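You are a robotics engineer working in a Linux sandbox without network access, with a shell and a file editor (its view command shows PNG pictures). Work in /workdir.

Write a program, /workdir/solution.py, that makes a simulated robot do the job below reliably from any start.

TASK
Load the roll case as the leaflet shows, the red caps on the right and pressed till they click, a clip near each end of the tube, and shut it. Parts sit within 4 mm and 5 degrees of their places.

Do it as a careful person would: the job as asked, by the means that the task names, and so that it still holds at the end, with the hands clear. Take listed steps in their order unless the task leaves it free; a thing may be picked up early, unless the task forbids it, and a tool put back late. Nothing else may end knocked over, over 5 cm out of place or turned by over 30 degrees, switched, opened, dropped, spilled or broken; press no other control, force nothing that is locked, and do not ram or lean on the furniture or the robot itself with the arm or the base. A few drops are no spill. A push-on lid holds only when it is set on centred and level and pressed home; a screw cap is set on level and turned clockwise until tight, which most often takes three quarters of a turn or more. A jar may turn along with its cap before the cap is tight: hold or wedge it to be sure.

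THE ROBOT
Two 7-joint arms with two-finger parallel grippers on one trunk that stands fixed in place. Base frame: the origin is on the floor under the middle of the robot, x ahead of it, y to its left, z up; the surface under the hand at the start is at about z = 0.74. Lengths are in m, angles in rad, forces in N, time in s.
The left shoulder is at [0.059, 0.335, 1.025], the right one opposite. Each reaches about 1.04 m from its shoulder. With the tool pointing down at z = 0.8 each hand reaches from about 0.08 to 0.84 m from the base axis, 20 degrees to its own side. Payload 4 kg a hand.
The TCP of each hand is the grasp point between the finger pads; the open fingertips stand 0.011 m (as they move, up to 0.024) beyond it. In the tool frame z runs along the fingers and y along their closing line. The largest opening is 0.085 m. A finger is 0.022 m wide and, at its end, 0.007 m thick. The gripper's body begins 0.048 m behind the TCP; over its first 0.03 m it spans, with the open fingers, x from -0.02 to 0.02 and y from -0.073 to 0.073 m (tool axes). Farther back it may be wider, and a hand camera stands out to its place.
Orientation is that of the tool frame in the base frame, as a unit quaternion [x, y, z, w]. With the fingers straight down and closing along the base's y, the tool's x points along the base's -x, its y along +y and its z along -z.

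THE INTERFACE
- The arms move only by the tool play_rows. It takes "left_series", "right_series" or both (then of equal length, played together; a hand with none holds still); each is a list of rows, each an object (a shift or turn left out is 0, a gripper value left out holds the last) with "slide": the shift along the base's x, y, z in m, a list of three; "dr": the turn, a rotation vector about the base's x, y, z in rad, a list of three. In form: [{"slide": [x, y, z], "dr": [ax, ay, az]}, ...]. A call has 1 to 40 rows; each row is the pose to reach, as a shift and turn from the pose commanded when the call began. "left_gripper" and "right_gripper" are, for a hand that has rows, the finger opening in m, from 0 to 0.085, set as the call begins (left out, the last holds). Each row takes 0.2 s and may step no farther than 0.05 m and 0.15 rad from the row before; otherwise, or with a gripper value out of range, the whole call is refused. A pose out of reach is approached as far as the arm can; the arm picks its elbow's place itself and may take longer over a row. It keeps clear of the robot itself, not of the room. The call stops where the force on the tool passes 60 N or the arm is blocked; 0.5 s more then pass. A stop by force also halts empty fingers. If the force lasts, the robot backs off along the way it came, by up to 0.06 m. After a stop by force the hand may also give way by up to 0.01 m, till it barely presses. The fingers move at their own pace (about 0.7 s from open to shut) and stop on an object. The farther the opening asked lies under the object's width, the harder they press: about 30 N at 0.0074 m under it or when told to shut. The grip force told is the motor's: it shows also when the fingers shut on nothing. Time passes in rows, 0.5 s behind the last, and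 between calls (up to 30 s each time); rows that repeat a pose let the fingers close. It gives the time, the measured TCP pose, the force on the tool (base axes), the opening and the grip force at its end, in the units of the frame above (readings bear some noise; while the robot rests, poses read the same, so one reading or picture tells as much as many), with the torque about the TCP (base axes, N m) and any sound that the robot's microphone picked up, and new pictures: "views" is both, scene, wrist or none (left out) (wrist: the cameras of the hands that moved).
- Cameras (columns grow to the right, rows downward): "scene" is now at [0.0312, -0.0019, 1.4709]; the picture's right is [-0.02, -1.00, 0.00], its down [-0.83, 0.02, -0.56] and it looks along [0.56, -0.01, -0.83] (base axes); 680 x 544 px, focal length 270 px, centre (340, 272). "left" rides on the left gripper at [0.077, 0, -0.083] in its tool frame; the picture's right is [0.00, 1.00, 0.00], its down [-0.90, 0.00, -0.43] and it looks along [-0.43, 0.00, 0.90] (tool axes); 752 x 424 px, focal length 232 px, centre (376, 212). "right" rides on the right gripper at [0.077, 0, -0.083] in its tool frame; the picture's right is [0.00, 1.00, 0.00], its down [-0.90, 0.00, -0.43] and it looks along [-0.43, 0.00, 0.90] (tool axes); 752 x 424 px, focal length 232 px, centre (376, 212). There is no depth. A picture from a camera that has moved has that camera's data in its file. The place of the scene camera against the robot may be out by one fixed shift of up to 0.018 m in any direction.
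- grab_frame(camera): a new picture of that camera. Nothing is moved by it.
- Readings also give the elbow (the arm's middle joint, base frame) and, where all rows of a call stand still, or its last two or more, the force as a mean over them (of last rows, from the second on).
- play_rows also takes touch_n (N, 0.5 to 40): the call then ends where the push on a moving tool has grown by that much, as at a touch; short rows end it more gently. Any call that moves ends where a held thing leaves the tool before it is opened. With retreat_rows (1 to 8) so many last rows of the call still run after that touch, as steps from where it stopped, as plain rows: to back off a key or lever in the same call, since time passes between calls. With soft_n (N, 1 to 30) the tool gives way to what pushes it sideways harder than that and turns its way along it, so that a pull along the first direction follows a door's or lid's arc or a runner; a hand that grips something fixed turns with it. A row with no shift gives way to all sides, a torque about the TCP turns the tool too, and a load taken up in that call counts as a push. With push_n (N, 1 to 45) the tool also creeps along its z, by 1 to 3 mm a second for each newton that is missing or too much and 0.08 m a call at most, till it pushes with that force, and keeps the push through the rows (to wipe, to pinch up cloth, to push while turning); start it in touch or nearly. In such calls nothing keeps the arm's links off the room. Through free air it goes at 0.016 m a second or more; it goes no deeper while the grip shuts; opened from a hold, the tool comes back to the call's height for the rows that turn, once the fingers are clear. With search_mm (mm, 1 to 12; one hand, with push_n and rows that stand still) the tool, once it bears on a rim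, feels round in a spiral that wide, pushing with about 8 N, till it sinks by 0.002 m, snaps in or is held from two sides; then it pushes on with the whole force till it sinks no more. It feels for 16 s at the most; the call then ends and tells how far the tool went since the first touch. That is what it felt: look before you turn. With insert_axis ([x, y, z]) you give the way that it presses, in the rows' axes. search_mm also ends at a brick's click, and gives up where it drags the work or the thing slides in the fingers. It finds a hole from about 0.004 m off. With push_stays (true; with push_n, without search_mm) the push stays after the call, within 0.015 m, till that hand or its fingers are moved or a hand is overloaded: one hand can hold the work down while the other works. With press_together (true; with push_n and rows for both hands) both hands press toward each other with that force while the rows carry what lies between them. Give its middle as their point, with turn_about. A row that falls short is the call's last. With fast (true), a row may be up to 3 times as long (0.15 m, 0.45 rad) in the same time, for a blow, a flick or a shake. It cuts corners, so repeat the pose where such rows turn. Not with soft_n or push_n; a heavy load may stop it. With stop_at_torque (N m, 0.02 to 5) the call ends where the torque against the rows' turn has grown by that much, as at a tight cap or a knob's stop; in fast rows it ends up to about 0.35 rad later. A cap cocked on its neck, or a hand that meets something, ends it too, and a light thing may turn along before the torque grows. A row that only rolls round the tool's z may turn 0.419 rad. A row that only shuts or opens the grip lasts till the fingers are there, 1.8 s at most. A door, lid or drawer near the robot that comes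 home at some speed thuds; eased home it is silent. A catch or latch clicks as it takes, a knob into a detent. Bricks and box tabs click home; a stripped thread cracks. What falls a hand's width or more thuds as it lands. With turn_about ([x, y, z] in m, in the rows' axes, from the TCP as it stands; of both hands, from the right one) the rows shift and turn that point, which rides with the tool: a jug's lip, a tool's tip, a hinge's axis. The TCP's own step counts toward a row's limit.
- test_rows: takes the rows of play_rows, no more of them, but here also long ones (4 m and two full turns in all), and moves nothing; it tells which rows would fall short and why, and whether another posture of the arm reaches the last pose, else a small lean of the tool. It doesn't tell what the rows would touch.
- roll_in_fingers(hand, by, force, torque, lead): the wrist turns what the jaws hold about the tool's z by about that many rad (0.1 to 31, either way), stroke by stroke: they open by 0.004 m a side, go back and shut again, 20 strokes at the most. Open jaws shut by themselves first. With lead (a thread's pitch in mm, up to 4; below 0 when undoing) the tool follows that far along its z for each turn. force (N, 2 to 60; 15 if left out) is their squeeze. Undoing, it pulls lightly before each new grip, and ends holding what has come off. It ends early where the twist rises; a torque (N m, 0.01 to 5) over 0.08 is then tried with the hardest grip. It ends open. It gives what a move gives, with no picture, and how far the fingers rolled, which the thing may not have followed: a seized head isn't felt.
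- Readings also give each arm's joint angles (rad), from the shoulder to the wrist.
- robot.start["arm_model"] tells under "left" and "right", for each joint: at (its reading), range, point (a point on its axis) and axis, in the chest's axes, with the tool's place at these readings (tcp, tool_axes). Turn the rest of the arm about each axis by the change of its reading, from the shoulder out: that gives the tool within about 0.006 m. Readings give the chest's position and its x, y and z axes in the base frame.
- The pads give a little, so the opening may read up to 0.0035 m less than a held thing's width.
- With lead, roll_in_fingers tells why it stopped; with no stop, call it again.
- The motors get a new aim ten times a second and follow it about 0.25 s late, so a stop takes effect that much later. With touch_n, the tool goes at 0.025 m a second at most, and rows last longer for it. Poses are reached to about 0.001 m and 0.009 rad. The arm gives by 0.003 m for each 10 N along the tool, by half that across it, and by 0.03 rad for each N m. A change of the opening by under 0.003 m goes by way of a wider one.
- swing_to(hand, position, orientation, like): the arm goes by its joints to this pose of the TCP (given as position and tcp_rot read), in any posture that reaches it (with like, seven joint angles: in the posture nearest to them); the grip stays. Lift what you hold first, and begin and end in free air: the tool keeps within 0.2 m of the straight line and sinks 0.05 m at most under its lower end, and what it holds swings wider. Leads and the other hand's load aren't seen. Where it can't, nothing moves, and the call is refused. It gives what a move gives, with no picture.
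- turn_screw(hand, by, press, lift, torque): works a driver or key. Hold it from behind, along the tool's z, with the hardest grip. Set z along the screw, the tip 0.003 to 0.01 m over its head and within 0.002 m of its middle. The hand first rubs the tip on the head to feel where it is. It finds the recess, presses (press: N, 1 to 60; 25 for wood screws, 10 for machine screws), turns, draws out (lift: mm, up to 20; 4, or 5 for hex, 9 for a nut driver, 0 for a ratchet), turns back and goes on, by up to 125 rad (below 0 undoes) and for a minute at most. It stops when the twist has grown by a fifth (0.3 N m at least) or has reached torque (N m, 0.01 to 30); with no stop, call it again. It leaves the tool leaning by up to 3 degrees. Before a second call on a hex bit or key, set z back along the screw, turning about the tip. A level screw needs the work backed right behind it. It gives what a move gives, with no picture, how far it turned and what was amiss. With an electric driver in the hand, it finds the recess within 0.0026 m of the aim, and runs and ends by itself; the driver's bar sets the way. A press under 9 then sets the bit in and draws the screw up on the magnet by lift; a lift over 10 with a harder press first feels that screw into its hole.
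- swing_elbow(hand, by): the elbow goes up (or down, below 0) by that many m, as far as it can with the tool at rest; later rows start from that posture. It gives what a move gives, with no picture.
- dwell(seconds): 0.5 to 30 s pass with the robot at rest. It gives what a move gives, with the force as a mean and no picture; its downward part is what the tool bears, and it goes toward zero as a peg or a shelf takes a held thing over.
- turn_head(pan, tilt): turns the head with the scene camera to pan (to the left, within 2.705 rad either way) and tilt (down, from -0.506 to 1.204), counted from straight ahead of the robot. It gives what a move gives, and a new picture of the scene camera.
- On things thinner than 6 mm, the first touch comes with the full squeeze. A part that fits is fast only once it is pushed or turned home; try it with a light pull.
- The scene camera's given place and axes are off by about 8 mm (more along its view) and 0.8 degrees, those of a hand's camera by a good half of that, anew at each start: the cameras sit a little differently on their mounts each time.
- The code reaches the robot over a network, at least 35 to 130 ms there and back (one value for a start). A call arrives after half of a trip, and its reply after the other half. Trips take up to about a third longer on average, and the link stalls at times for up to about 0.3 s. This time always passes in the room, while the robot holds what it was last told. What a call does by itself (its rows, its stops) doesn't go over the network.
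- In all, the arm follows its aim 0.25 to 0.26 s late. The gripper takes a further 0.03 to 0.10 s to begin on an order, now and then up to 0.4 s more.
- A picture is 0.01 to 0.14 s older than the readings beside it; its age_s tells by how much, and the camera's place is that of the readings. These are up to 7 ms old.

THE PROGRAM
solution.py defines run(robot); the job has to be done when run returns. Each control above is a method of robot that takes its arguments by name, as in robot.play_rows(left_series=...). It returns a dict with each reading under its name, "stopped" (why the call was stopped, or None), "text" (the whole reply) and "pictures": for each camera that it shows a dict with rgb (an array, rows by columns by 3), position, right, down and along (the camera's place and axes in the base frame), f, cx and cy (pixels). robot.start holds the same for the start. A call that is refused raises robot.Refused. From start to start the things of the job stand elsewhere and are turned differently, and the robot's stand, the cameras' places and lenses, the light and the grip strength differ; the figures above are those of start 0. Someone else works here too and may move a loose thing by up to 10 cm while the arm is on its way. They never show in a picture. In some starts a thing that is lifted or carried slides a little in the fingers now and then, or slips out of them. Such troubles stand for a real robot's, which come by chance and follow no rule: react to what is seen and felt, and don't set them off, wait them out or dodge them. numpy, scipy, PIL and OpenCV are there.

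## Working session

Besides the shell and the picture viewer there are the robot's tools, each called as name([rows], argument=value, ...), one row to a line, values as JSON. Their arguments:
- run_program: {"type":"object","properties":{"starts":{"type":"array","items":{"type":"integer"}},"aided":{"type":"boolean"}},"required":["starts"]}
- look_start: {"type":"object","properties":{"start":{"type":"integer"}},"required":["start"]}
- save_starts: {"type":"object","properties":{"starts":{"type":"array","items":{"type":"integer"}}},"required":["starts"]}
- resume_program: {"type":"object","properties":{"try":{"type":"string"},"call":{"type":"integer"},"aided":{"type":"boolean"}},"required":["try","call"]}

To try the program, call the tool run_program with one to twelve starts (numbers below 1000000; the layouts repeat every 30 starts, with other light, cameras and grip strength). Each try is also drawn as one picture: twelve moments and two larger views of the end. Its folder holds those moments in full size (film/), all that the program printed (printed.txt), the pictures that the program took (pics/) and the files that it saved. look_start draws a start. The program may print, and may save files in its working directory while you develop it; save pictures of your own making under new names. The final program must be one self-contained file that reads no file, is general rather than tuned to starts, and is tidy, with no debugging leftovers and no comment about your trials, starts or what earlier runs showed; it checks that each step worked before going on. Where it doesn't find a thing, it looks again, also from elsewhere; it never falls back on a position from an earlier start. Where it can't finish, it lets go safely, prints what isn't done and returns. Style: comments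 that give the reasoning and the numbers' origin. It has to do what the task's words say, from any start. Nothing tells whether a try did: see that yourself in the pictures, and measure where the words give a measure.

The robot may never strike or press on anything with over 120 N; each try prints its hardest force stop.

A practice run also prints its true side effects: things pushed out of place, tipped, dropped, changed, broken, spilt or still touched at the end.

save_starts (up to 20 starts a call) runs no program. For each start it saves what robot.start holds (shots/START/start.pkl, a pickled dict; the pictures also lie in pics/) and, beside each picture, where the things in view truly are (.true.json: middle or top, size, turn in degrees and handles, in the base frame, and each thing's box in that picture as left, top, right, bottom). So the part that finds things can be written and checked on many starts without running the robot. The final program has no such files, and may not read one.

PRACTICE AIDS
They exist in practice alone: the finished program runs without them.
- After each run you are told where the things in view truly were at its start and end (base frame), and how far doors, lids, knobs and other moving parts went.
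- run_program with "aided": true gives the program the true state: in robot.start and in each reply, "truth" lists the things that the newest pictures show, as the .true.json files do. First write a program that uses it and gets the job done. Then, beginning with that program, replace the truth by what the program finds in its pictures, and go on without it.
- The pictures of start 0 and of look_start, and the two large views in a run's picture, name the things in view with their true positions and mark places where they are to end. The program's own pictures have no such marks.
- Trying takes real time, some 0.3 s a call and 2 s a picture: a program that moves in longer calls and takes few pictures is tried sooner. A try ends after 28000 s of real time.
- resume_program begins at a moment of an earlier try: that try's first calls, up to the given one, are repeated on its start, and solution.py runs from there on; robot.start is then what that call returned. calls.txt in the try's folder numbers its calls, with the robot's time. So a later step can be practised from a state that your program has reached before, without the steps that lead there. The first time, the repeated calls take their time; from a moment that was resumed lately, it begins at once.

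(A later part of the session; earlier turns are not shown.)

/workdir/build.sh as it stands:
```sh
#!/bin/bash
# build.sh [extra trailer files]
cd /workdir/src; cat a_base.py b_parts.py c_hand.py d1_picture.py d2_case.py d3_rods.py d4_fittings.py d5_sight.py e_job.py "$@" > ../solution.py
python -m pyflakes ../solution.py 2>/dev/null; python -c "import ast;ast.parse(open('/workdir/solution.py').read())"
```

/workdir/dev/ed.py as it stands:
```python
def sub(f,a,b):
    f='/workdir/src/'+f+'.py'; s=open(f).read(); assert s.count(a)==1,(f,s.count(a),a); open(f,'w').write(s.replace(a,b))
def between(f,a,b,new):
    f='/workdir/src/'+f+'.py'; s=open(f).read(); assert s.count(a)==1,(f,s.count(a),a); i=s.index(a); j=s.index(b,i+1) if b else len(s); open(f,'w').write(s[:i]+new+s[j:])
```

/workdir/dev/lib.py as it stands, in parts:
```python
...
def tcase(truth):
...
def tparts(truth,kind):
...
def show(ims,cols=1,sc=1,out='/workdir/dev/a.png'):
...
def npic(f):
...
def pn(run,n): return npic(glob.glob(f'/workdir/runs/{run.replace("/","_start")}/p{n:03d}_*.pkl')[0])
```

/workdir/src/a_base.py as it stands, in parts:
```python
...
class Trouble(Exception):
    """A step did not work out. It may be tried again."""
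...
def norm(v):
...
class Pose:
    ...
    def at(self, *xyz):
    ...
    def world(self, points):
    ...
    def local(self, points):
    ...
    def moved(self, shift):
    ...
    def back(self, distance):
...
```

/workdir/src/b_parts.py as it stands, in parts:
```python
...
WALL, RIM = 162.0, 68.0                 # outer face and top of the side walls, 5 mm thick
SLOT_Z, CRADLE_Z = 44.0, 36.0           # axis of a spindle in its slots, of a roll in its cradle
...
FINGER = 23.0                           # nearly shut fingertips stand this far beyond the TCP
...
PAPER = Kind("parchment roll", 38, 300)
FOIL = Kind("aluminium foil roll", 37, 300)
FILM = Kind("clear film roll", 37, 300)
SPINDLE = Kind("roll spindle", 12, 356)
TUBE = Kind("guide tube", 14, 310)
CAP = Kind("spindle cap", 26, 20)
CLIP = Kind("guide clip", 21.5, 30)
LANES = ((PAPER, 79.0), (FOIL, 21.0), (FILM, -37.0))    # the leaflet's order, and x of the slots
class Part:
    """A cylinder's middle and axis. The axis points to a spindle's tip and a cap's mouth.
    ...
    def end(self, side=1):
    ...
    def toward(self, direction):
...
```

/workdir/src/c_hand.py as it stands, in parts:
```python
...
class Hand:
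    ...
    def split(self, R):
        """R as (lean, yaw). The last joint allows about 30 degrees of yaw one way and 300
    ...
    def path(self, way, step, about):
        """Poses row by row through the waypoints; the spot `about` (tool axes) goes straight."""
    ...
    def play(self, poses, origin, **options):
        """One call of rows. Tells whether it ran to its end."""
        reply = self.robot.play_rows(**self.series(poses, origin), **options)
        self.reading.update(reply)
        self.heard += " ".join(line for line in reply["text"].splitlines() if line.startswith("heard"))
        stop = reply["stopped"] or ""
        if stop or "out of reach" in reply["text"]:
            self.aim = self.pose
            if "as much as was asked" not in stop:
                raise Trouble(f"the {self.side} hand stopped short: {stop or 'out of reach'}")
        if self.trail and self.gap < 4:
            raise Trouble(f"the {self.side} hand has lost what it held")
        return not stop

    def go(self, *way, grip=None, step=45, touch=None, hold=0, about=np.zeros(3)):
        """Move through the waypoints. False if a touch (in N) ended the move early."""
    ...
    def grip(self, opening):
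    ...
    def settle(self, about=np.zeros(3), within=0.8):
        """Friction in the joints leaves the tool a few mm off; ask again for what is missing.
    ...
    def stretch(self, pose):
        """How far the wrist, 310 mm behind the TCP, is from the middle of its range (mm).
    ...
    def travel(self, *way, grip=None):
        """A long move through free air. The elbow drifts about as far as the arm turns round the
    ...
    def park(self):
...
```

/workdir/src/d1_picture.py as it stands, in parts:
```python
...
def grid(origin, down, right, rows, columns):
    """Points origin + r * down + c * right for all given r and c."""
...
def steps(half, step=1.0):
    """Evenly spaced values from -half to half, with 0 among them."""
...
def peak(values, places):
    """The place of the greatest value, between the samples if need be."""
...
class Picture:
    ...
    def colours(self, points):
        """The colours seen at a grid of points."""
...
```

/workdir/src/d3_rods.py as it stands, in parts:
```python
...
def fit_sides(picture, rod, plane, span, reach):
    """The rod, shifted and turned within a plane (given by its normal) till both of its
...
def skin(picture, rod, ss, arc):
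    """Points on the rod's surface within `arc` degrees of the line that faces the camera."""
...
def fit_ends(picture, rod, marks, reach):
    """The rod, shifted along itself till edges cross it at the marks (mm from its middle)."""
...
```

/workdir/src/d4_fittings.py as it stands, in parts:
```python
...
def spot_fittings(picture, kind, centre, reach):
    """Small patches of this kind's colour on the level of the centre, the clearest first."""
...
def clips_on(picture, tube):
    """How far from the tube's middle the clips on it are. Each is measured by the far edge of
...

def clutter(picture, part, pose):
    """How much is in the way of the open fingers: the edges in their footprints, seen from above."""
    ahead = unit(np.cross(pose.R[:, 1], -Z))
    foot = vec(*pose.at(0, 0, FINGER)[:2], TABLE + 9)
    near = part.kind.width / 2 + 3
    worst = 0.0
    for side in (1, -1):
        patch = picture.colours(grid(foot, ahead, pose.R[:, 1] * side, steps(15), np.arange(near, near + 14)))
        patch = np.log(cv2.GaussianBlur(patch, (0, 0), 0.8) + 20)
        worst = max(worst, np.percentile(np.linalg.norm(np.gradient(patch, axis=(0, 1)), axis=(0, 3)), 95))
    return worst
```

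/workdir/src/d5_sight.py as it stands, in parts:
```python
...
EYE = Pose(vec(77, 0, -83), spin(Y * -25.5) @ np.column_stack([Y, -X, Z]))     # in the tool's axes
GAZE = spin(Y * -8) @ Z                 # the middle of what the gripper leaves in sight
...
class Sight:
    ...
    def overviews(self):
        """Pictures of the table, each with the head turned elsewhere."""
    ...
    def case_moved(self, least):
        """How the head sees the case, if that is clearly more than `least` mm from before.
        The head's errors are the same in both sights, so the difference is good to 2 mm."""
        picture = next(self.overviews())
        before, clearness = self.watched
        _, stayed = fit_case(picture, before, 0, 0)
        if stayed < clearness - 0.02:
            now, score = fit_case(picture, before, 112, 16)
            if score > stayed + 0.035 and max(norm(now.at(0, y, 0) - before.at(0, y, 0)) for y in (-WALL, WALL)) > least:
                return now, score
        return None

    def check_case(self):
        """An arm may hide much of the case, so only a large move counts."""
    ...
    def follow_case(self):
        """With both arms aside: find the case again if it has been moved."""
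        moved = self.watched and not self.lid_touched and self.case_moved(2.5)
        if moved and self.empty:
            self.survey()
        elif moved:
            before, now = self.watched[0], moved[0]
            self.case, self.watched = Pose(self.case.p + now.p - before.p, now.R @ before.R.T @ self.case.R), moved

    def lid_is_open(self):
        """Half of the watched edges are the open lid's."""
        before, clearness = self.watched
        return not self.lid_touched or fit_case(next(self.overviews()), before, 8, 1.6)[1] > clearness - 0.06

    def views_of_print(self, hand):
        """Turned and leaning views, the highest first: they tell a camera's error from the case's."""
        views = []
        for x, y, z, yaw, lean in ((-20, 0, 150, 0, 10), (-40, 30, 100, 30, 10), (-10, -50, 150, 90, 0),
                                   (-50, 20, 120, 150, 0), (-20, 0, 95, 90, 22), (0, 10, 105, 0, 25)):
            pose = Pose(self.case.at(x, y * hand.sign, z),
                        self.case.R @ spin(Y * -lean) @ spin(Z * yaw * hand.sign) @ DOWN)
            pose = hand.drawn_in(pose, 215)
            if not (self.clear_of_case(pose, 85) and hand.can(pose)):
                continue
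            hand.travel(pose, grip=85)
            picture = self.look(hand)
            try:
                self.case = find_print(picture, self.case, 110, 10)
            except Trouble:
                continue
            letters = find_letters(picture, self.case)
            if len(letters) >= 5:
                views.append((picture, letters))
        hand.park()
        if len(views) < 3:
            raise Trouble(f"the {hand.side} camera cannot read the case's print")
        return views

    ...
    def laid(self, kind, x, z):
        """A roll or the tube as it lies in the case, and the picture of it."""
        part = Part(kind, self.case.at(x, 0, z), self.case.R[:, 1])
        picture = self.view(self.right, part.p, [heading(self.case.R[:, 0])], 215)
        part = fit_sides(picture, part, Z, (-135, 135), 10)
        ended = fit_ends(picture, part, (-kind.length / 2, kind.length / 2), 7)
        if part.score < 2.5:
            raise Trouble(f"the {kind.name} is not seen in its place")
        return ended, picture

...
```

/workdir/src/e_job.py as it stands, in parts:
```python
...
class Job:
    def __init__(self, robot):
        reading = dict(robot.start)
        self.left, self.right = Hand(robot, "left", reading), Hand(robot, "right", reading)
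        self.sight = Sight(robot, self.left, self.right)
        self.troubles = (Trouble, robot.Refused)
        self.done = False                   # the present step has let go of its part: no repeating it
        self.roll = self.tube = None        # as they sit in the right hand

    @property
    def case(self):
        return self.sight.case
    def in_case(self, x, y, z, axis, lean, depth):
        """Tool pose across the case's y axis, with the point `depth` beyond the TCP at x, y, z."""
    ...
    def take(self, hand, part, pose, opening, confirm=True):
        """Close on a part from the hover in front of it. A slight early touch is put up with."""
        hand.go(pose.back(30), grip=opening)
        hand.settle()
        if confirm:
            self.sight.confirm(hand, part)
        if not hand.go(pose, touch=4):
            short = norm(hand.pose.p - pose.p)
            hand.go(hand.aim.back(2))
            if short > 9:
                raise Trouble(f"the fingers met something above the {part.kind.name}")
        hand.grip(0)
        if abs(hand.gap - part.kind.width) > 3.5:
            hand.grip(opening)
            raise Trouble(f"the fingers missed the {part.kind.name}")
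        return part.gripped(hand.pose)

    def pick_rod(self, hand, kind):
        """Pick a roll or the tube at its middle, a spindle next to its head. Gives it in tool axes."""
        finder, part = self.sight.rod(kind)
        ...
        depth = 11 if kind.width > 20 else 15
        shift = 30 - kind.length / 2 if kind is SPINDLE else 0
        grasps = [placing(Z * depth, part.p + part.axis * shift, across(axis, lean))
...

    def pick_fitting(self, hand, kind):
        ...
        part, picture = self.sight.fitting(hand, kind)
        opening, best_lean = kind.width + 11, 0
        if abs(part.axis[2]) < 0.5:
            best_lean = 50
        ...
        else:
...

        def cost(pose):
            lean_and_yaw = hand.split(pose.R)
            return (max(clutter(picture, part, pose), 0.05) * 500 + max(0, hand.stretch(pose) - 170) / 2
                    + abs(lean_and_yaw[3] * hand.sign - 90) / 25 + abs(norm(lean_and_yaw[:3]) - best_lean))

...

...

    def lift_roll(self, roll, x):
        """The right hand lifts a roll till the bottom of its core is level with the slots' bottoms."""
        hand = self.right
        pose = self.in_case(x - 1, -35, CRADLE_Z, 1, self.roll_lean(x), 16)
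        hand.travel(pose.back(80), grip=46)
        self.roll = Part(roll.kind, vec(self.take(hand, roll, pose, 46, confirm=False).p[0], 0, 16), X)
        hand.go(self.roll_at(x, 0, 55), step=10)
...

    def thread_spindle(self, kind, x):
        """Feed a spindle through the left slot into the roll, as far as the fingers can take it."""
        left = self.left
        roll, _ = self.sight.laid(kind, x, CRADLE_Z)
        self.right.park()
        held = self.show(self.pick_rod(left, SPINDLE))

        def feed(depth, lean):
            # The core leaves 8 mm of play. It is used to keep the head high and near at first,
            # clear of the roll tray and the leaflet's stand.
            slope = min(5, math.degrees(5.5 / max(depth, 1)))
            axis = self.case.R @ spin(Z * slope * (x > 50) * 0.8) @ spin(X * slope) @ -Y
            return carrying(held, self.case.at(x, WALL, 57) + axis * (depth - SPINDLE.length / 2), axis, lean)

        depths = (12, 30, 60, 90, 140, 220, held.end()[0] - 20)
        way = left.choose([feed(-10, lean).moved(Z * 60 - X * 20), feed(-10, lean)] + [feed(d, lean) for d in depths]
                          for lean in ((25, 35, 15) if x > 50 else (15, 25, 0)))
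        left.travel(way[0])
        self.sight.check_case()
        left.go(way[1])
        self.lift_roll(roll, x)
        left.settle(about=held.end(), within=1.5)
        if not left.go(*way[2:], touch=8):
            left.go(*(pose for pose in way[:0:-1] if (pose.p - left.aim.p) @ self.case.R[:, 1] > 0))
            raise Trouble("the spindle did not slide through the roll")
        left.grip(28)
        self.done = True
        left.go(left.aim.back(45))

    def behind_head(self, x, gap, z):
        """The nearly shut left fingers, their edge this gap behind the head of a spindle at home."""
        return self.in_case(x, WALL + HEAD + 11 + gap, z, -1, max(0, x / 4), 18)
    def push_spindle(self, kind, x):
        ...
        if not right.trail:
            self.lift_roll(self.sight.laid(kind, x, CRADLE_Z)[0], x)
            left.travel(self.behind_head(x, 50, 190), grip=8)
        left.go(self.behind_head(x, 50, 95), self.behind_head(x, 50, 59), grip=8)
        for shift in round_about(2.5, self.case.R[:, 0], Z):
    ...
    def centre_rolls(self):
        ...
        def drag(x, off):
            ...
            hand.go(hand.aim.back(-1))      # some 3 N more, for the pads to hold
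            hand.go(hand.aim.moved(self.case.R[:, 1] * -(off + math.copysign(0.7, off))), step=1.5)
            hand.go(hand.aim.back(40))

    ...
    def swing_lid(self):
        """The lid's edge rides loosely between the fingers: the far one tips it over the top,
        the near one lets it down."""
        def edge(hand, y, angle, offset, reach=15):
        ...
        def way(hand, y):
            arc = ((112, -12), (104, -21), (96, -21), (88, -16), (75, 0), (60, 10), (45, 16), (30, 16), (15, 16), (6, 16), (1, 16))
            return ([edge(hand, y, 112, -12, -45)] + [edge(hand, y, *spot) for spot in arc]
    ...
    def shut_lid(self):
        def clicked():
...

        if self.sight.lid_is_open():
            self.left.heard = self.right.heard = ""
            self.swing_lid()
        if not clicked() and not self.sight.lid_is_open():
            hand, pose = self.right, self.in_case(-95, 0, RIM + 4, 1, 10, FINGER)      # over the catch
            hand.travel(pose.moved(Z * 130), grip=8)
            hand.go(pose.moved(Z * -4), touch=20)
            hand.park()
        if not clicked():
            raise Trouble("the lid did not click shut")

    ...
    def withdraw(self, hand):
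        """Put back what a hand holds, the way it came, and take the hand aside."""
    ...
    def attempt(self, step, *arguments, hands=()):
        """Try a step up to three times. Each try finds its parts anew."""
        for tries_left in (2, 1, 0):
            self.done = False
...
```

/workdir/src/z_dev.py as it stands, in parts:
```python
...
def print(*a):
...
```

```bash
cd /workdir; for s in 6 88 65 64 63 67 61; do echo -n "== $s: "; sed -n '/STEP centre_rolls/,$p' runs/034_start$s/log.txt | grep -E "SEE laid|TOUCH|stopped in" | sed -E 's/^SEE laid (.)[a-z ]*\[ *[-0-9.]+ +([-0-9.]+) +[0-9. ]*\] err \[ *[-0-9.]+ +([-0-9.]+).*/\1 \2(\3)/; s/^r #.*/D/' | tr '\n' ' '; echo; done; for s in 6 63 67; do echo "== $s"; grep -B7 -A1 "^!! the spindle did not" runs/034_start$s/log.txt | sed -E 's/ q\[[^]]*\]//; s/, /,/g; s/  +/ /g; s/stopped in row.*/TOUCH/' | cut -c1-120 | grep -E "^l|^r|^--"; grep -E "SEE held roll sp|^!! the sp|STEP thread" runs/034_start$s/log.txt | cut -c1-100; done
```

```text
== 6: p 0.9(-2.6) a 0.4(-1.4) c 1.5(-0.5) 
== 88: p 4.2(-0.1) a 2.3(0.5) c 1.7(0.1) D p 0.4(-0.2) a 2.5(0.7) c 1.6(0.) D p 0.8(0.2) a -3.4(0.1) c 1.8(0.2) D p 0.5(-0.2) a -1.6(0.9) c 1.6(0.) 
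== 65: p 2.(0.8) a 2.5(0.5) c 2.1(0.5) D p 1.8(0.7) a -0.9(0.4) c 1.8(0.2) D D !! the right hand stopped short: stopped in row 1 (right hand): the held thing left the tool; the commanded pose is now the measured one p -0.9(0.4) a -1.1(0.3) c 1.8(0.2) D p -1.3(0.) a -1.(0.4) c -1.7(0.2) D D !! the right hand stopped short: stopped in row 1 (right hand): the held thing left the tool; the commanded pose is now the measured one p -1.2(0.1) a -1.1(0.3) c -1.3(0.) 
== 64: p 1.8(-1.2) a 2.4(-0.8) c 1.(-1.3) D p 2.2(-0.7) a -0.8(-1.) c 1.(-1.2) D p 1.5(-0.5) a -0.7(-0.8) c 0.9(-1.3) 
== 63: p 3.9(-0.1) a 1.(0.) c 1.5(-0.3) D D !! the right hand stopped short: stopped in row 1 (right hand): the held thing left the tool; the commanded pose is now the measured one p 3.9(0.) a 1.2(0.2) c 1.5(-0.4) D p 2.5(-0.6) a 1.4(0.4) c 1.5(-0.4) D p -0.6(-0.5) a 1.2(0.2) c 1.5(-0.4) 
== 67: p 0.1(-0.4) a 1.7(0.) c 2.2(0.4) D p 0.4(-0.1) a 1.9(0.2) c 0.(0.2) D D !! the right hand stopped short: stopped in row 1 (right hand): the held thing left the tool; the commanded pose is now the measured one p 0.5(-0.) a -0.7(0.7) c -0.1(0.) 
== 61: p 0.1(-0.4) a 2.7(0.1) c 1.1(0.4) D p -0.8(-0.3) a 0.5(0.8) c 1.(0.4) 
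== 6
r #217 262.9 [533. -80. 835.] F[-0.8,-0.1,-1.5] g46.3 s53
r #218 263.9 [573. -83. 804.] F[0.0,0.0,0.1] g46.3 s53
r #219 265.6 [596. -85. 785.] F[-0.3,0.7,-0.1] g46.3 s52
r #220 267.1 [596. -85. 787.] F[1.3,0.3,3.3] g38.2 s52
r #221 268.1 [597. -87. 804.] F[0.0,0.9,-1.1] g38.2 s52 HOLD ent roll [37.9 -0.3 17.5] t90
l #222 269.8 [614. 434. 841.] F[-0.4,-0.3,-0.5] g11.4 s36 HOLD spindle [148.6 -0.1 29.7] t98 TOUCH
l #223 270.7 [614. 447. 840.] F[0.2,0.3,-1.2] g11.4 s36 HOLD spindle [148.9 -0.2 30.2] t98
STEP thread_spindle parchment roll 79.0 # 139
SEE held roll spindle [146.7  -0.   14.9] [149.9   0.   20.8] tilt 1.9 err [ 0.4  0.2 -0.1]
!! the spindle did not slide through the roll
STEP thread_spindle parchment roll 79.0 # 248
SEE held roll spindle [147.7   0.   14.7] [151.5  -0.   13.8] tilt 1.0 err [ 1.   0.2 -1.3]
STEP thread_spindle aluminium foil roll 21.0 # 414
SEE held roll spindle [147.6   0.   15.2] [150.5   0.   16.5] tilt 0.0 err [-0.2 -0.1 -0.1]
STEP thread_spindle clear film roll -37.0 # 583
SEE held roll spindle [147.4  -0.   16.2] [150.5   0.   16. ] tilt 0.5 err [ 0.9 -0.2 -0.5]
== 63
r #206 277.7 [ 649. -137. 786.] F[0.4,-1.0,-0.5] g46.5 s67
r #207 279.3 [ 649. -137. 786.] F[-0.3,-0.4,-0.1] g38.3 s67
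r #208 280.4 [ 650. -137. 806.] F[0.0,-0.5,-1.4] g38.3 s66 HOLD ent roll [37.6 -0.3 16.3] t90
r #209 281.4 [ 649. -138. 804.] F[-0.7,0.3,-2.0] g38.3 s67 HOLD ent roll [36.8 0.5 16.4] t90
l #210 282.5 [532. 383. 840.] F[0.7,-0.1,1.3] g11.5 s48 HOLD spindle [150.6 -0.1 25.4] t98
l #211 284.2 [535. 372. 839.] F[-0.4,0.3,-0.1] g11.5 s48 HOLD spindle [151.1 0.2 23.3] t98 TOUCH
l #212 285.1 [532. 383. 841.] F[0.1,-0.2,0.1] g11.5 s49 HOLD spindle [151. -0.3 22.8] t97
STEP thread_spindle parchment roll 79.0 # 130
SEE held roll spindle [147.1   0.   15.1] [150.6   0.   16.2] tilt 0.2 err [-1.   0.3 -0.4]
!! the spindle did not slide through the roll
STEP thread_spindle parchment roll 79.0 # 233
SEE held roll spindle [148.    0.   15.1] [149.5   0.   29.4] tilt 5.0 err [-1.6  0.2  0.5]
STEP thread_spindle aluminium foil roll 21.0 # 395
STEP thread_spindle aluminium foil roll 21.0 # 445
SEE held roll spindle [147.8  -0.   13.3] [144.9   0.   10.7] tilt -2.0 err [-1.1  0.3 -0.1]
STEP thread_spindle clear film roll -37.0 # 606
SEE held roll spindle [147.5   0.   15.4] [150.4  -0.   18.8] tilt 0.9 err [-1.  -0.3  0.1]
== 67
r #419 574.3 [ 505. -161. 810.] F[0.5,0.1,-1.7] g37.6 s43 HOLD oil roll [31.1 0.3 16.4] t90
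l #420 575.4 [516. 370. 839.] F[-0.2,0.1,-1.2] g11.4 s52 HOLD spindle [151.7 0.3 26.3] t95
l #421 576.5 [516. 371. 841.] F[-0.2,-1.0,-0.8] g11.4 s51 HOLD spindle [151.7 -0.4 25.9] t95
l #422 577.5 [515. 371. 840.] F[-0.8,-0.2,-0.7] g11.4 s51 HOLD spindle [151.7 -0. 26.1] t95
l #423 578.6 [516. 371. 840.] F[-0.1,0.6,-0.9] g11.4 s51 HOLD spindle [151.3 0.4 25.7] t95
l #424 581.0 [516. 340. 837.] F[-0.9,-0.9,-0.2] g11.9 s51 HOLD spindle [148.8 1.3 31. ] t96 TOUCH
l #425 582.1 [515. 370. 840.] F[0.7,-0.5,-1.0] g11.7 s51 HOLD spindle [149.2 0.6 30.9] t96
--
r #533 736.4 [ 504. -163. 791.] F[-0.5,-0.6,0.0] g46.1 s45
r #534 737.5 [ 505. -164. 791.] F[0.1,-0.5,-0.3] g37.6 s45
r #535 738.7 [ 506. -158. 810.] F[-0.1,0.6,-1.4] g37.6 s45 HOLD oil roll [28.3 -0.5 16.8] t90
r #536 739.8 [ 504. -159. 809.] F[0.1,1.4,-1.0] g37.6 s45 HOLD oil roll [28.7 0.2 16.1] t90
l #537 740.9 [515. 370. 840.] F[0.0,-0.9,-1.6] g11.5 s58 HOLD spindle [149.9 0.1 26.9] t95
l #538 742.6 [514. 358. 840.] F[0.3,-0.6,-1.0] g11.5 s57 HOLD spindle [148.7 -0.1 35.9] t98 TOUCH
l #539 743.5 [516. 369. 841.] F[0.1,0.1,-1.0] g11.5 s58 HOLD spindle [148.8 -0.3 35.2] t97
STEP thread_spindle parchment roll 79.0 # 147
SEE held roll spindle [148.1  -0.   14.5] [150.8  -0.   14.7] tilt -0.0 err [-0.3 -0.2 -0.2]
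STEP thread_spindle aluminium foil roll 21.0 # 326
SEE held roll spindle [148.8   0.   14.4] [151.1  -0.   25.4] tilt 4.3 err [-1.   0.3 -0.1]
!! the spindle did not slide through the roll
STEP thread_spindle aluminium foil roll 21.0 # 449
SEE held roll spindle [148.   -0.   16.3] [149.8   0.   26.2] tilt 4.4 err [-0.8 -0.2 -1.2]
!! the spindle did not slide through the roll
STEP thread_spindle aluminium foil roll 21.0 # 561
SEE held roll spindle [149.   -0.   14.8] [150.8   0.   15.5] tilt 0.3 err [-0.4  0.2  0.1]
STEP thread_spindle clear film roll -37.0 # 739
SEE held roll spindle [147.1  -0.   14.3] [148.7  -0.   16.2] tilt 0.5 err [-1.1  0.4 -0. ]
```

```bash
cd /workdir; python - <<'P'
import sys; sys.path.insert(0,'/workdir/dev')
from lib import *
ims=[]
for s in (6,64,88):
    fs=sorted(glob.glob(f'/workdir/runs/034_start{s}/p*_laid.pkl'))[-3:]
    pic=npic(fs[0]); C=pic.case; t=tparts(pic.truth,PAPER)[0]
    print(s,C.local(pic.eye.p),C.local(t.p),pic.eye.R[:,2], C.local(tcase(pic.truth).p))
    for sd in (-1,1):
        im=pic.colours(grid(C.at(79,sd*150,37+17),C.R[:,0],C.R[:,1],steps(28,.2),steps(30,.2)))
        y=C.local(t.p)[1]; im[::6,int(150+y*5)]=(255,0,0); ims.append(im)
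show(ims,cols=4)
P
```

```text
6 [  8.21 -30.25 234.65] [79.37  3.5  37.  ] [ 0.62  0.07 -0.78] [ 0.47 -0.57  0.  ]
64 [  0.6  -17.64 240.88] [78.99  1.97 37.  ] [ 0.63  0.06 -0.77] [-0.02  0.07  0.  ]
88 [  3.44 -42.95 243.13] [77.6   0.62 37.  ] [ 0.61  0.02 -0.79] [0.7  0.19 0.  ]
```

View /workdir/dev/a.png

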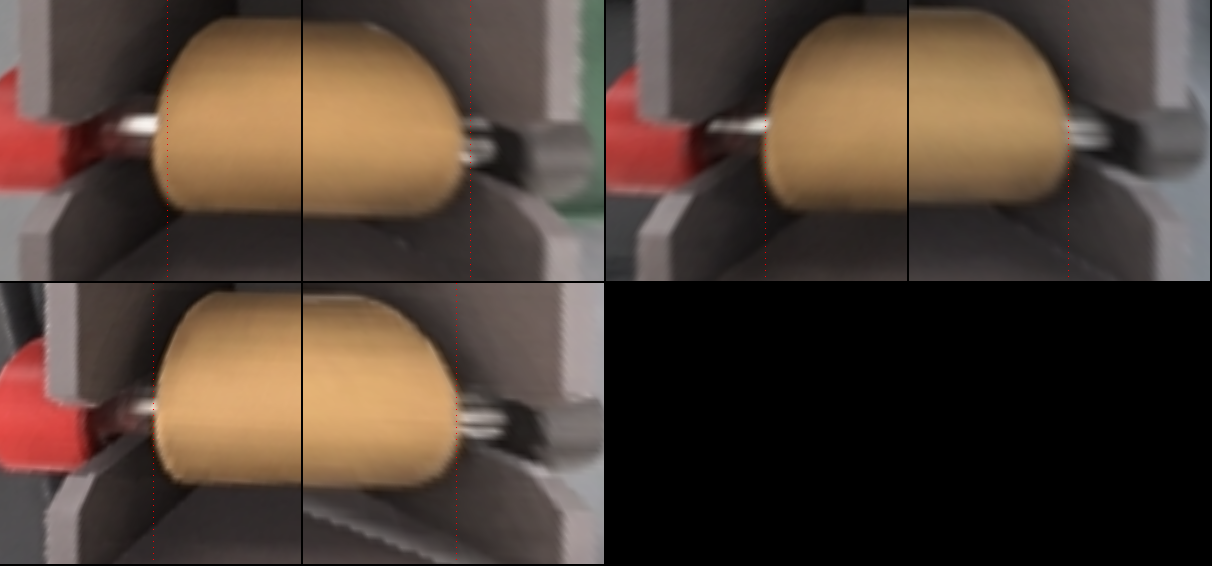

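```bash
cd /workdir; cat >> src/d2_case.py <<'P'


def rim_shift(picture, case, x):
    """How far to the left of their places a picture shows the side walls, whose tops are lighter
    than their inner faces. That is what remains of the camera's error near this x."""
    ts, found = steps(5, 0.25), []
    for side in (1, -1):
        points = grid(case.at(x, side * (WALL - 5), RIM), case.R[:, 0], case.R[:, 1], steps(3), ts)
        found.append(peak(side * ndimage.gaussian_filter1d(picture.colours(points).mean((0, 2)), 3, order=1), ts))
    return np.mean(found) if np.ptp(found) < 4 else 0.0
P
python - <<'P'
import sys; sys.path.insert(0,'/workdir/dev')
from lib import *
E={}
for f in sorted(glob.glob('/workdir/runs/03[1-4]*/p*_laid.pkl')):
    pic=npic(f); C=pic.case; tool=pic.tools['right']; g=tool.world(EYE.p+GAZE*215); gx=C.local(g)[0]
    k,x=min(LANES+((TUBE,-90),),key=lambda l:abs(l[1]-gx))
    ts=tparts(pic.truth,k)
    if not ts or abs(C.local(ts[0].p)[0]-x)>6: continue
    sh=rim_shift(pic,C,x+20)
    if k is TUBE:
        a=fit_sides(pic,Part(k,C.at(x,0,51.5),C.R[:,1]),Z,(-135,135),10); pl=sorted(clips_on(pic,a)); tr=sorted(C.local(c.p)[1] for c in tparts(pic.truth,CLIP))
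        if len(pl)!=2 or len(tr)!=2 or C.local(ts[0].p)[2]>55: continue
        e=np.mean(np.array(pl)-tr)
    else:
        a=fit_sides(pic,Part(k,C.at(x,0,37),C.R[:,1]),Z,(-135,135),10); b=fit_ends(pic,a,(-150,150),7); e=(b.p-ts[0].p)@C.R[:,1]
    E.setdefault((f.split('/')[-2][9:],k.name[:2]),[]).append((e,e-sh))
A=np.vstack([v for v in E.values()]); print(A.mean(0),A.std(0),abs(A).max(0))
print(' '.join(f"{k[0]}{k[1]}{np.mean(v,0).round(1)}" for k,v in E.items() if abs(np.mean(v,0)).max()>.8))
P
```

```text
[-0.16  0.13] [0.81 0.78] [4.45 4.31]
6pa[-1.6 -0.3] 68pa[-0.8 -0.4] 68al[-1.  -0.2] 68cl[-1.1 -1.1] 68gu[0.2 1.1] 74al[-1.3 -0.5] 74cl[-1.1  0.1] 74gu[-0.5  0.8] 87pa[-1.2 -1.1] 6gu[-0.5  0.9] 61pa[-0.5 -0.8] 63al[0.2 1. ] 63cl[0.5 1.1] 63gu[0.4 1. ] 64pa[-0.8 -0.6] 64al[-0.9 -0.6] 64cl[-0.9 -0.3] 67al[1.1 1.4] 67cl[0.  0.8] 67gu[0.2 0.9] 90pa[-0.7 -1.1]
```

```bash
cd /workdir; python - <<'P'
import sys; sys.path.insert(0,'/workdir/dev')
from lib import *
ims=[]
for f in sorted(glob.glob('/workdir/runs/03[1-4]*/p*_laid.pkl')):
    pic=npic(f); C=pic.case; tool=pic.tools['right']; g=tool.world(EYE.p+GAZE*215); gx=C.local(g)[0]
    k,x=min(LANES+((TUBE,-90),),key=lambda l:abs(l[1]-gx))
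    ts=tparts(pic.truth,k)
    if k is TUBE or not ts or abs(C.local(ts[0].p)[0]-x)>6: continue
    sh=rim_shift(pic,C,x+20)
    a=fit_sides(pic,Part(k,C.at(x,0,37),C.R[:,1]),Z,(-135,135),10); b=fit_ends(pic,a,(-150,150),7); e=(b.p-ts[0].p)@C.R[:,1]
    if max(abs(e),abs(e-sh))>1.7: print(pic.name,k.name[:4],C.local(ts[0].p).round(1),round(e,1),round(sh,1),round(b.score,1))
P
```

```text
031/87:078 parc [79.8  2.8 37. ] -1.7 0.0 4.4
034/6:107 parc [79.4  3.5 37. ] -2.6 -3.0 4.3
034/63:066 clea [-37.9  -6.2  36. ] 3.7 -0.6 2.8
034/67:045 alum [19.2 -5.4 36. ] 4.4 0.5 3.2
034/67:053 alum [19.2 -6.4 36. ] 1.0 -0.9 3.4
```

```bash
cd /workdir; python - <<'P'
import sys; sys.path.insert(0,'/workdir/dev')
from lib import *
ims=[]
for run,n,k,x in (('034/67',45,FOIL,21),('034/63',66,FILM,-37)):
    pic=pn(run,n); C=pic.case; t=tparts(pic.truth,k)[0]
    a=fit_sides(pic,Part(k,C.at(x,0,37),C.R[:,1]),Z,(-135,135),10)
    for sd in (-1,1):
        im=pic.colours(grid(C.at(x,sd*150,37+17),C.R[:,0],C.R[:,1],steps(28,.2),steps(30,.2)))
        y=C.local(t.p)[1]; im[::6,int(150+y*5)]=(255,0,0); ims.append(im)
        pts=skin(pic,a,sd*150+steps(12,.5),40); st=np.gradient(pic.colours(pts).mean(1),axis=0); print(np.sqrt(np.linalg.norm(ndimage.gaussian_filter1d(st,2,axis=0),axis=1))[::2].round(1))
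show(ims,cols=4)
P
```

```text
[1.3 1.3 2.6 2.5 1.5 0.7 1.2 0.9 3.1 3.8 2.7 0.5 0.7 1.1 1.7 2.  2.2 2.3 2.5 2.7 2.7 2.5 2.3 2.1 2. ]
[1.4 1.1 1.5 4.1 6.4 6.2 3.3 2.  2.1 1.4 1.1 1.7 2.6 3.2 2.7 1.5 0.2 1.  1.  0.8 1.6 1.7 1.6 1.3 1.1]
[1.4 1.3 1.2 1.2 1.  0.6 2.4 4.5 5.1 3.5 0.9 1.  1.9 2.  1.9 1.8 1.7 2.  2.2 2.2 2.2 2.  1.9 1.8 1.8]
[1.3 1.8 3.4 5.8 7.5 6.5 3.4 1.5 1.8 2.1 2.7 2.8 2.8 2.6 2.1 1.7 1.6 1.6 1.6 1.7 1.4 1.  0.6 0.4 0.4]
```

View /workdir/dev/a.png

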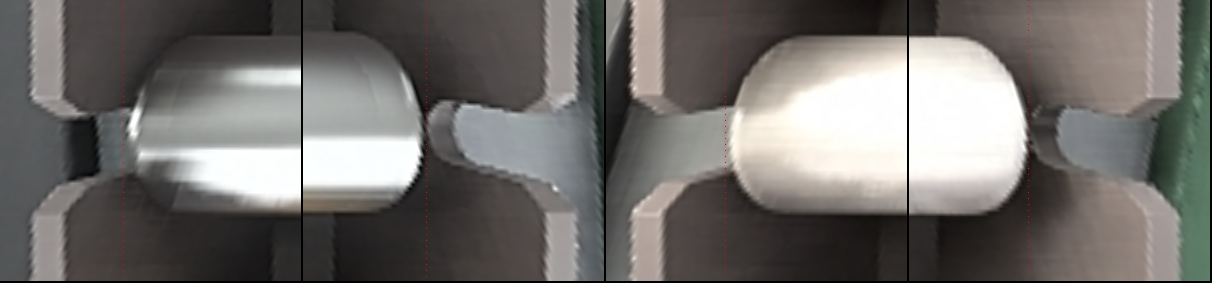

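```bash
cd /workdir; python - <<'P'
import sys; sys.path.insert(0,'/workdir/dev')
from ed import *
sub('d5_sight','''        part = fit_sides(picture, part, Z, (-135, 135), 10)
        ended = fit_ends(picture, part, (-kind.length / 2, kind.length / 2), 7)
''','''        picture.eye = picture.eye.moved(-part.axis * rim_shift(picture, self.case, x + 20))
        part = fit_sides(picture, part, Z, (-135, 135), 10)
        ended = fit_ends(picture, part, (1.5 - kind.length / 2, kind.length / 2 - 1.5), 10)    # its rims are rounded
''')
between('d5_sight','    def lid_is_open','    def views_of_print','')
sub('d5_sight','''        picture = next(self.overviews())
        before, clearness = self.watched
''','''        if self.lid_touched or not self.watched:    # half of the watched edges are the open lid's
            return None
        picture = next(self.overviews())
        before, clearness = self.watched
''')
sub('d5_sight','moved = self.watched and not self.lid_touched and self.case_moved(2.5)','moved = self.case_moved(2.5)')
sub('c_hand','''            if "as much as was asked" not in stop:
                raise''','''            # Fingertips that only rode on a thing are also told that it has left them.
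            if "as much as was asked" not in stop and (self.trail or "left the tool" not in stop):
                raise''')
sub('e_job','''            hand.go(hand.aim.moved(self.case.R[:, 1] * -(off + math.copysign(0.7, off))), step=1.5)
            hand.go(hand.aim.back(40))''','''            hand.go(hand.aim.moved(self.case.R[:, 1] * -off), step=1.5)
            hand.grip(36)
            hand.go(hand.aim.back(40))''')
between('e_job','    def thread_spindle','        def feed(depth, lean):','''    def thread_spindle(self, kind, x):
        """A spindle that does not go in has mostly sagged in the fingers, and is looked at again."""
        held = self.pick_rod(self.left, SPINDLE)
        for _ in range(4):
            held = self.show(held)
            if self.feed_spindle(held, kind, x):
                return
            self.withdraw(self.right)
        raise Trouble("the spindle did not slide through the roll")

    def feed_spindle(self, held, kind, x):
        """Feed a spindle through the left slot into the roll, as far as the fingers can take it."""
        left = self.left

''')
between('e_job','''        left.travel(way[0])
        self.sight.check_case()
        left.go(way[1])''','    def behind_head','''        left.travel(way[0])
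        self.sight.check_case()
        self.lift_roll(kind, x)
        left.go(way[1])
        left.settle(about=held.end(), within=1.5)
        if not left.go(*way[2:], touch=8):
            left.go(*(pose for pose in way[:1:-1] if (pose.p - left.aim.p) @ self.case.R[:, 1] > 0), way[1], way[0])
            return False
        left.grip(28)
        self.done = True
        left.go(left.aim.back(45))
        return True

''')
sub('e_job','''    def lift_roll(self, roll, x):
        """The right hand lifts a roll till the bottom of its core is level with the slots' bottoms."""
        hand = self.right
''','''    def lift_roll(self, kind, x):
        """The right hand lifts a roll till the bottom of its core is level with the slots' bottoms."""
        hand, (roll, _) = self.right, self.sight.laid(kind, x, CRADLE_Z)
''')
sub('e_job','self.roll = Part(roll.kind,','self.roll = Part(kind,')
sub('e_job','self.lift_roll(self.sight.laid(kind, x, CRADLE_Z)[0], x)','self.lift_roll(kind, x)')
sub('e_job','''((112, -12), (104, -21), (96, -21), (88, -16), (75, 0), (60, 10), (45, 16), (30, 16), (15, 16), (6, 16), (1, 16))''',
 '''((112, -12), (104, -21), (96, -21), (88, -21), (75, -19), (60, -14), (45, 0), (30, 16), (15, 16), (6, 16), (1, 16))''')
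sub('e_job','''the far one tips it over the top,
        the near one lets it down."""''','''the far one pushes it on till it
        sinks by its own weight, the near one lets it down."""''')
between('e_job','''        if self.sight.lid_is_open():''','''        if not clicked():
            raise Trouble("the lid did''','''        self.left.heard = self.right.heard = ""
        if not self.lid_down:
            self.swing_lid()
        if not clicked():
            hand, pose = self.right, self.in_case(-95, 0, RIM + 4, 1, 10, FINGER)      # over the catch
            hand.travel(pose.moved(Z * 130), grip=8)
            self.lid_down = not hand.go(pose.moved(Z * -4), touch=20)
            hand.park()
''')
sub('e_job','''        self.roll = self.tube = None        # as they sit in the right hand
''','''        self.roll = self.tube = None        # as they sit in the right hand
        self.barred = []                    # grasps at which the fingers met something
        self.lid_down = False
''')
sub('e_job','''            if short > 9:
''','''            if short > 9:
                self.barred.append(pose)
''')
sub('e_job','''            return (max(clutter(picture, part, pose), 0.05) * 500 + max(0, hand.stretch(pose) - 170) / 2
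''','''            barred = sum(norm(pose.p - other.p) < 25 and abs(pose.R[:, 1] @ other.R[:, 1]) > 0.9 for other in self.barred)
            return (max(clutter(picture, part, pose), 0.05) * 500 + max(0, 6 - finger_room(others, pose, opening)) * 20
                    + barred * 200 + max(0, hand.stretch(pose) - 170) / 2
''')
sub('e_job','''        opening, best_lean = kind.width + 11, 0
''','''        others = [other for sort in (CAP, CLIP) for other in spot_fittings(picture, sort, part.p, 70)
                  if other.score > 0.09 and norm(other.p - part.p) > 15]
        opening, best_lean = kind.width + 11, 0
''')
sub('d4_fittings','def clutter(','''def finger_room(fittings, pose, opening):
    """The least gap between the open fingers, 22 by 12 mm each at a fitting's height, and these fittings."""
    gaps = [np.hypot(*np.maximum(abs(pose.local(part.p + Z * 8)[:2]) - (11, opening / 2 + 12), 0)) - part.kind.width / 2
            for part in fittings]
    return min(gaps, default=99)


def clutter(''')
sub('e_job','''        """Try a step up to three times. Each try finds its parts anew."""
        for tries_left in (2, 1, 0):''','''        """Try a step up to four times. Each try finds its parts anew."""
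        for tries_left in (3, 2, 1, 0):''')
P
./build.sh z_dev.py; grep -n -B12 -A2 "^!! the fingers missed" runs/034_start63/log.txt | sed -E 's/ q\[[^]]*\]//; s/, /,/g; s/  +/ /g; s/stopped in row.*/TOUCH/' | cut -c1-120; grep -E "SEE rod roll sp|confirm" runs/034_start63/log.txt | cut -c1-100
```

```text
424-l #423 600.7 [ 401. 300. 1015.] F[0.3,-0.7,0.1] g84.9 s28
425-l #424 swing_elbow 602.3 [ 401. 300. 1015.] F[-0.9,-0.5,0.1] g84.9 s49
426-l #425 603.5 [399. 172. 994.] F[-0.3,-0.3,0.5] g84.9 s40
427-l #426 605.0 [399. 2. 964.] F[0.1,-0.9,0.0] g84.9 s37
428-l #427 606.9 [ 396. -256. 915.] F[0.2,0.3,0.0] g84.9 s40
429-l #428 608.1 [ 397. -339. 897.] F[0.1,0.2,-0.5] g84.9 s40
430-l #429 609.5 [ 394. -381. 808.] F[-0.2,0.9,0.3] g24.7 s41
431-l #430 610.6 [ 390. -382. 805.] F[0.0,0.5,0.2] g24.7 s41
432- pic 49 left confirm
433-l #432 612.6 [ 386. -394. 777.] F[0.9,0.5,0.8] g25.3 s40
434-l #433 613.7 [ 387. -394. 777.] F[-0.2,-1.0,0.9] g25.3 s43
435-l #434 615.1 [ 387. -394. 777.] F[-0.1,-0.3,-0.1] g25.7 s43 HOLD spindle [153.7 -2.4 10. ] t88
436:!! the fingers missed the roll spindle
437-STEP withdraw right # 434
438-r #435 615.9 [ 401. -599. 1070.] F[-0.2,0.9,0.0] g85.0 s60
  pic 18 left confirm
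SEE rod roll spindle [ 540.1 -369.1  764. ] err [-4.9  0.9  0. ] 4.4
  pic 26 left confirm
SEE rod roll spindle [ 537.1 -367.8  764. ] err [-3.9  0.2  0. ] 4.5
  pic 34 left confirm
  pic 41 left confirm
SEE rod roll spindle [ 535.6 -415.4  764. ] err [-4.4  0.6  0. ] 4.5
  pic 49 left confirm
SEE rod roll spindle [ 542.  -412.2  764. ] err [ 2.  -0.2 -3. ] 3.9
  pic 55 left confirm
  pic 62 left confirm
SEE rod roll spindle [ 530.1 -463.1  764. ] err [-4.9  0.9  0. ] 4.3
  pic 70 left confirm
  pic 77 right confirm
  pic 85 right confirm
  pic 95 right confirm
  pic 101 right confirm
  pic 106 left confirm
  pic 112 left confirm
```

```bash
cd /workdir; python - <<'P'
import sys; sys.path.insert(0,'/workdir/dev')
from lib import *
ims=[]
for run in ('034_start63','034_start6'):
    f=sorted(glob.glob(f'/workdir/runs/{run}/p*_rodamong.pkl'))[2]; pic=npic(f)
    t=max(tparts(pic.truth,SPINDLE),key=lambda q:q.p[1]).toward(X)
    im=pic.colours(grid(t.p,np.cross(Z,t.axis),t.axis,steps(60,.4),steps(200,.4)))**.6*9
    for s in (-178,-164,-159,-137,178): im[::6,int((200+s)/.4)]=(255,0,0)
    ims.append(im)
show(ims)
P
```

```text
(no output)
```

View /workdir/dev/a.png

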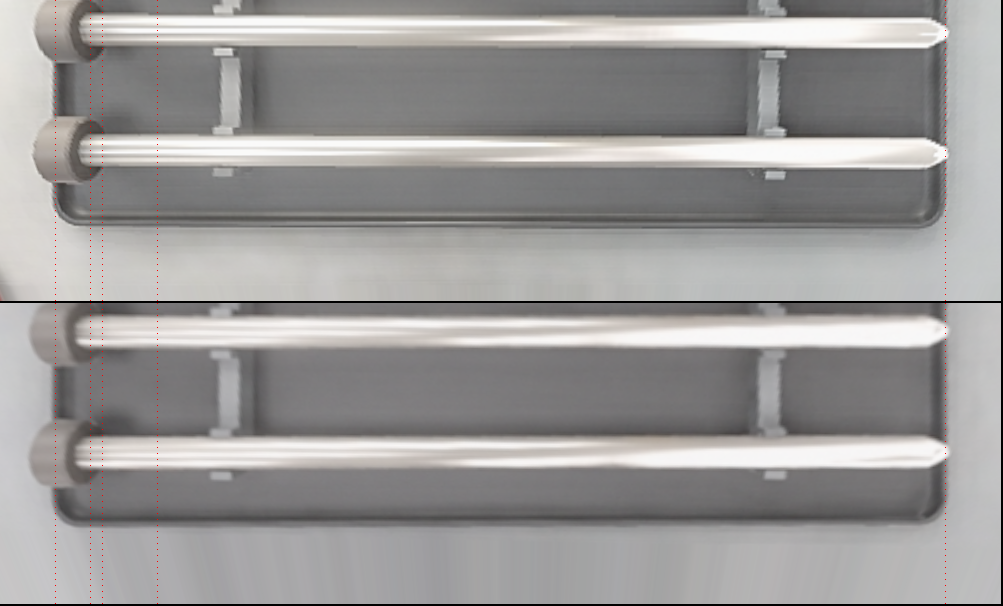

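```bash
cd /workdir; python - <<'P'
import sys; sys.path.insert(0,'/workdir/dev')
from ed import *
sub('e_job','shift = 30 - kind.length / 2 if kind is SPINDLE else 0','shift = 37 - kind.length / 2 if kind is SPINDLE else 0     # between the head and the tray\'s rest')
sub('e_job','left.travel(self.behind_head(x, 50, 190), grip=8)','left.travel(self.behind_head(x, 57, 190), grip=8)')
sub('e_job','left.go(self.behind_head(x, 50, 95), self.behind_head(x, 50, 59), grip=8)','left.go(self.behind_head(x, 57, 95), self.behind_head(x, 57, 59), grip=8)')
P
./build.sh z_dev.py; rm -rf runs/0[01]*/pics runs/02*/pics
```

```text
(no output)
```

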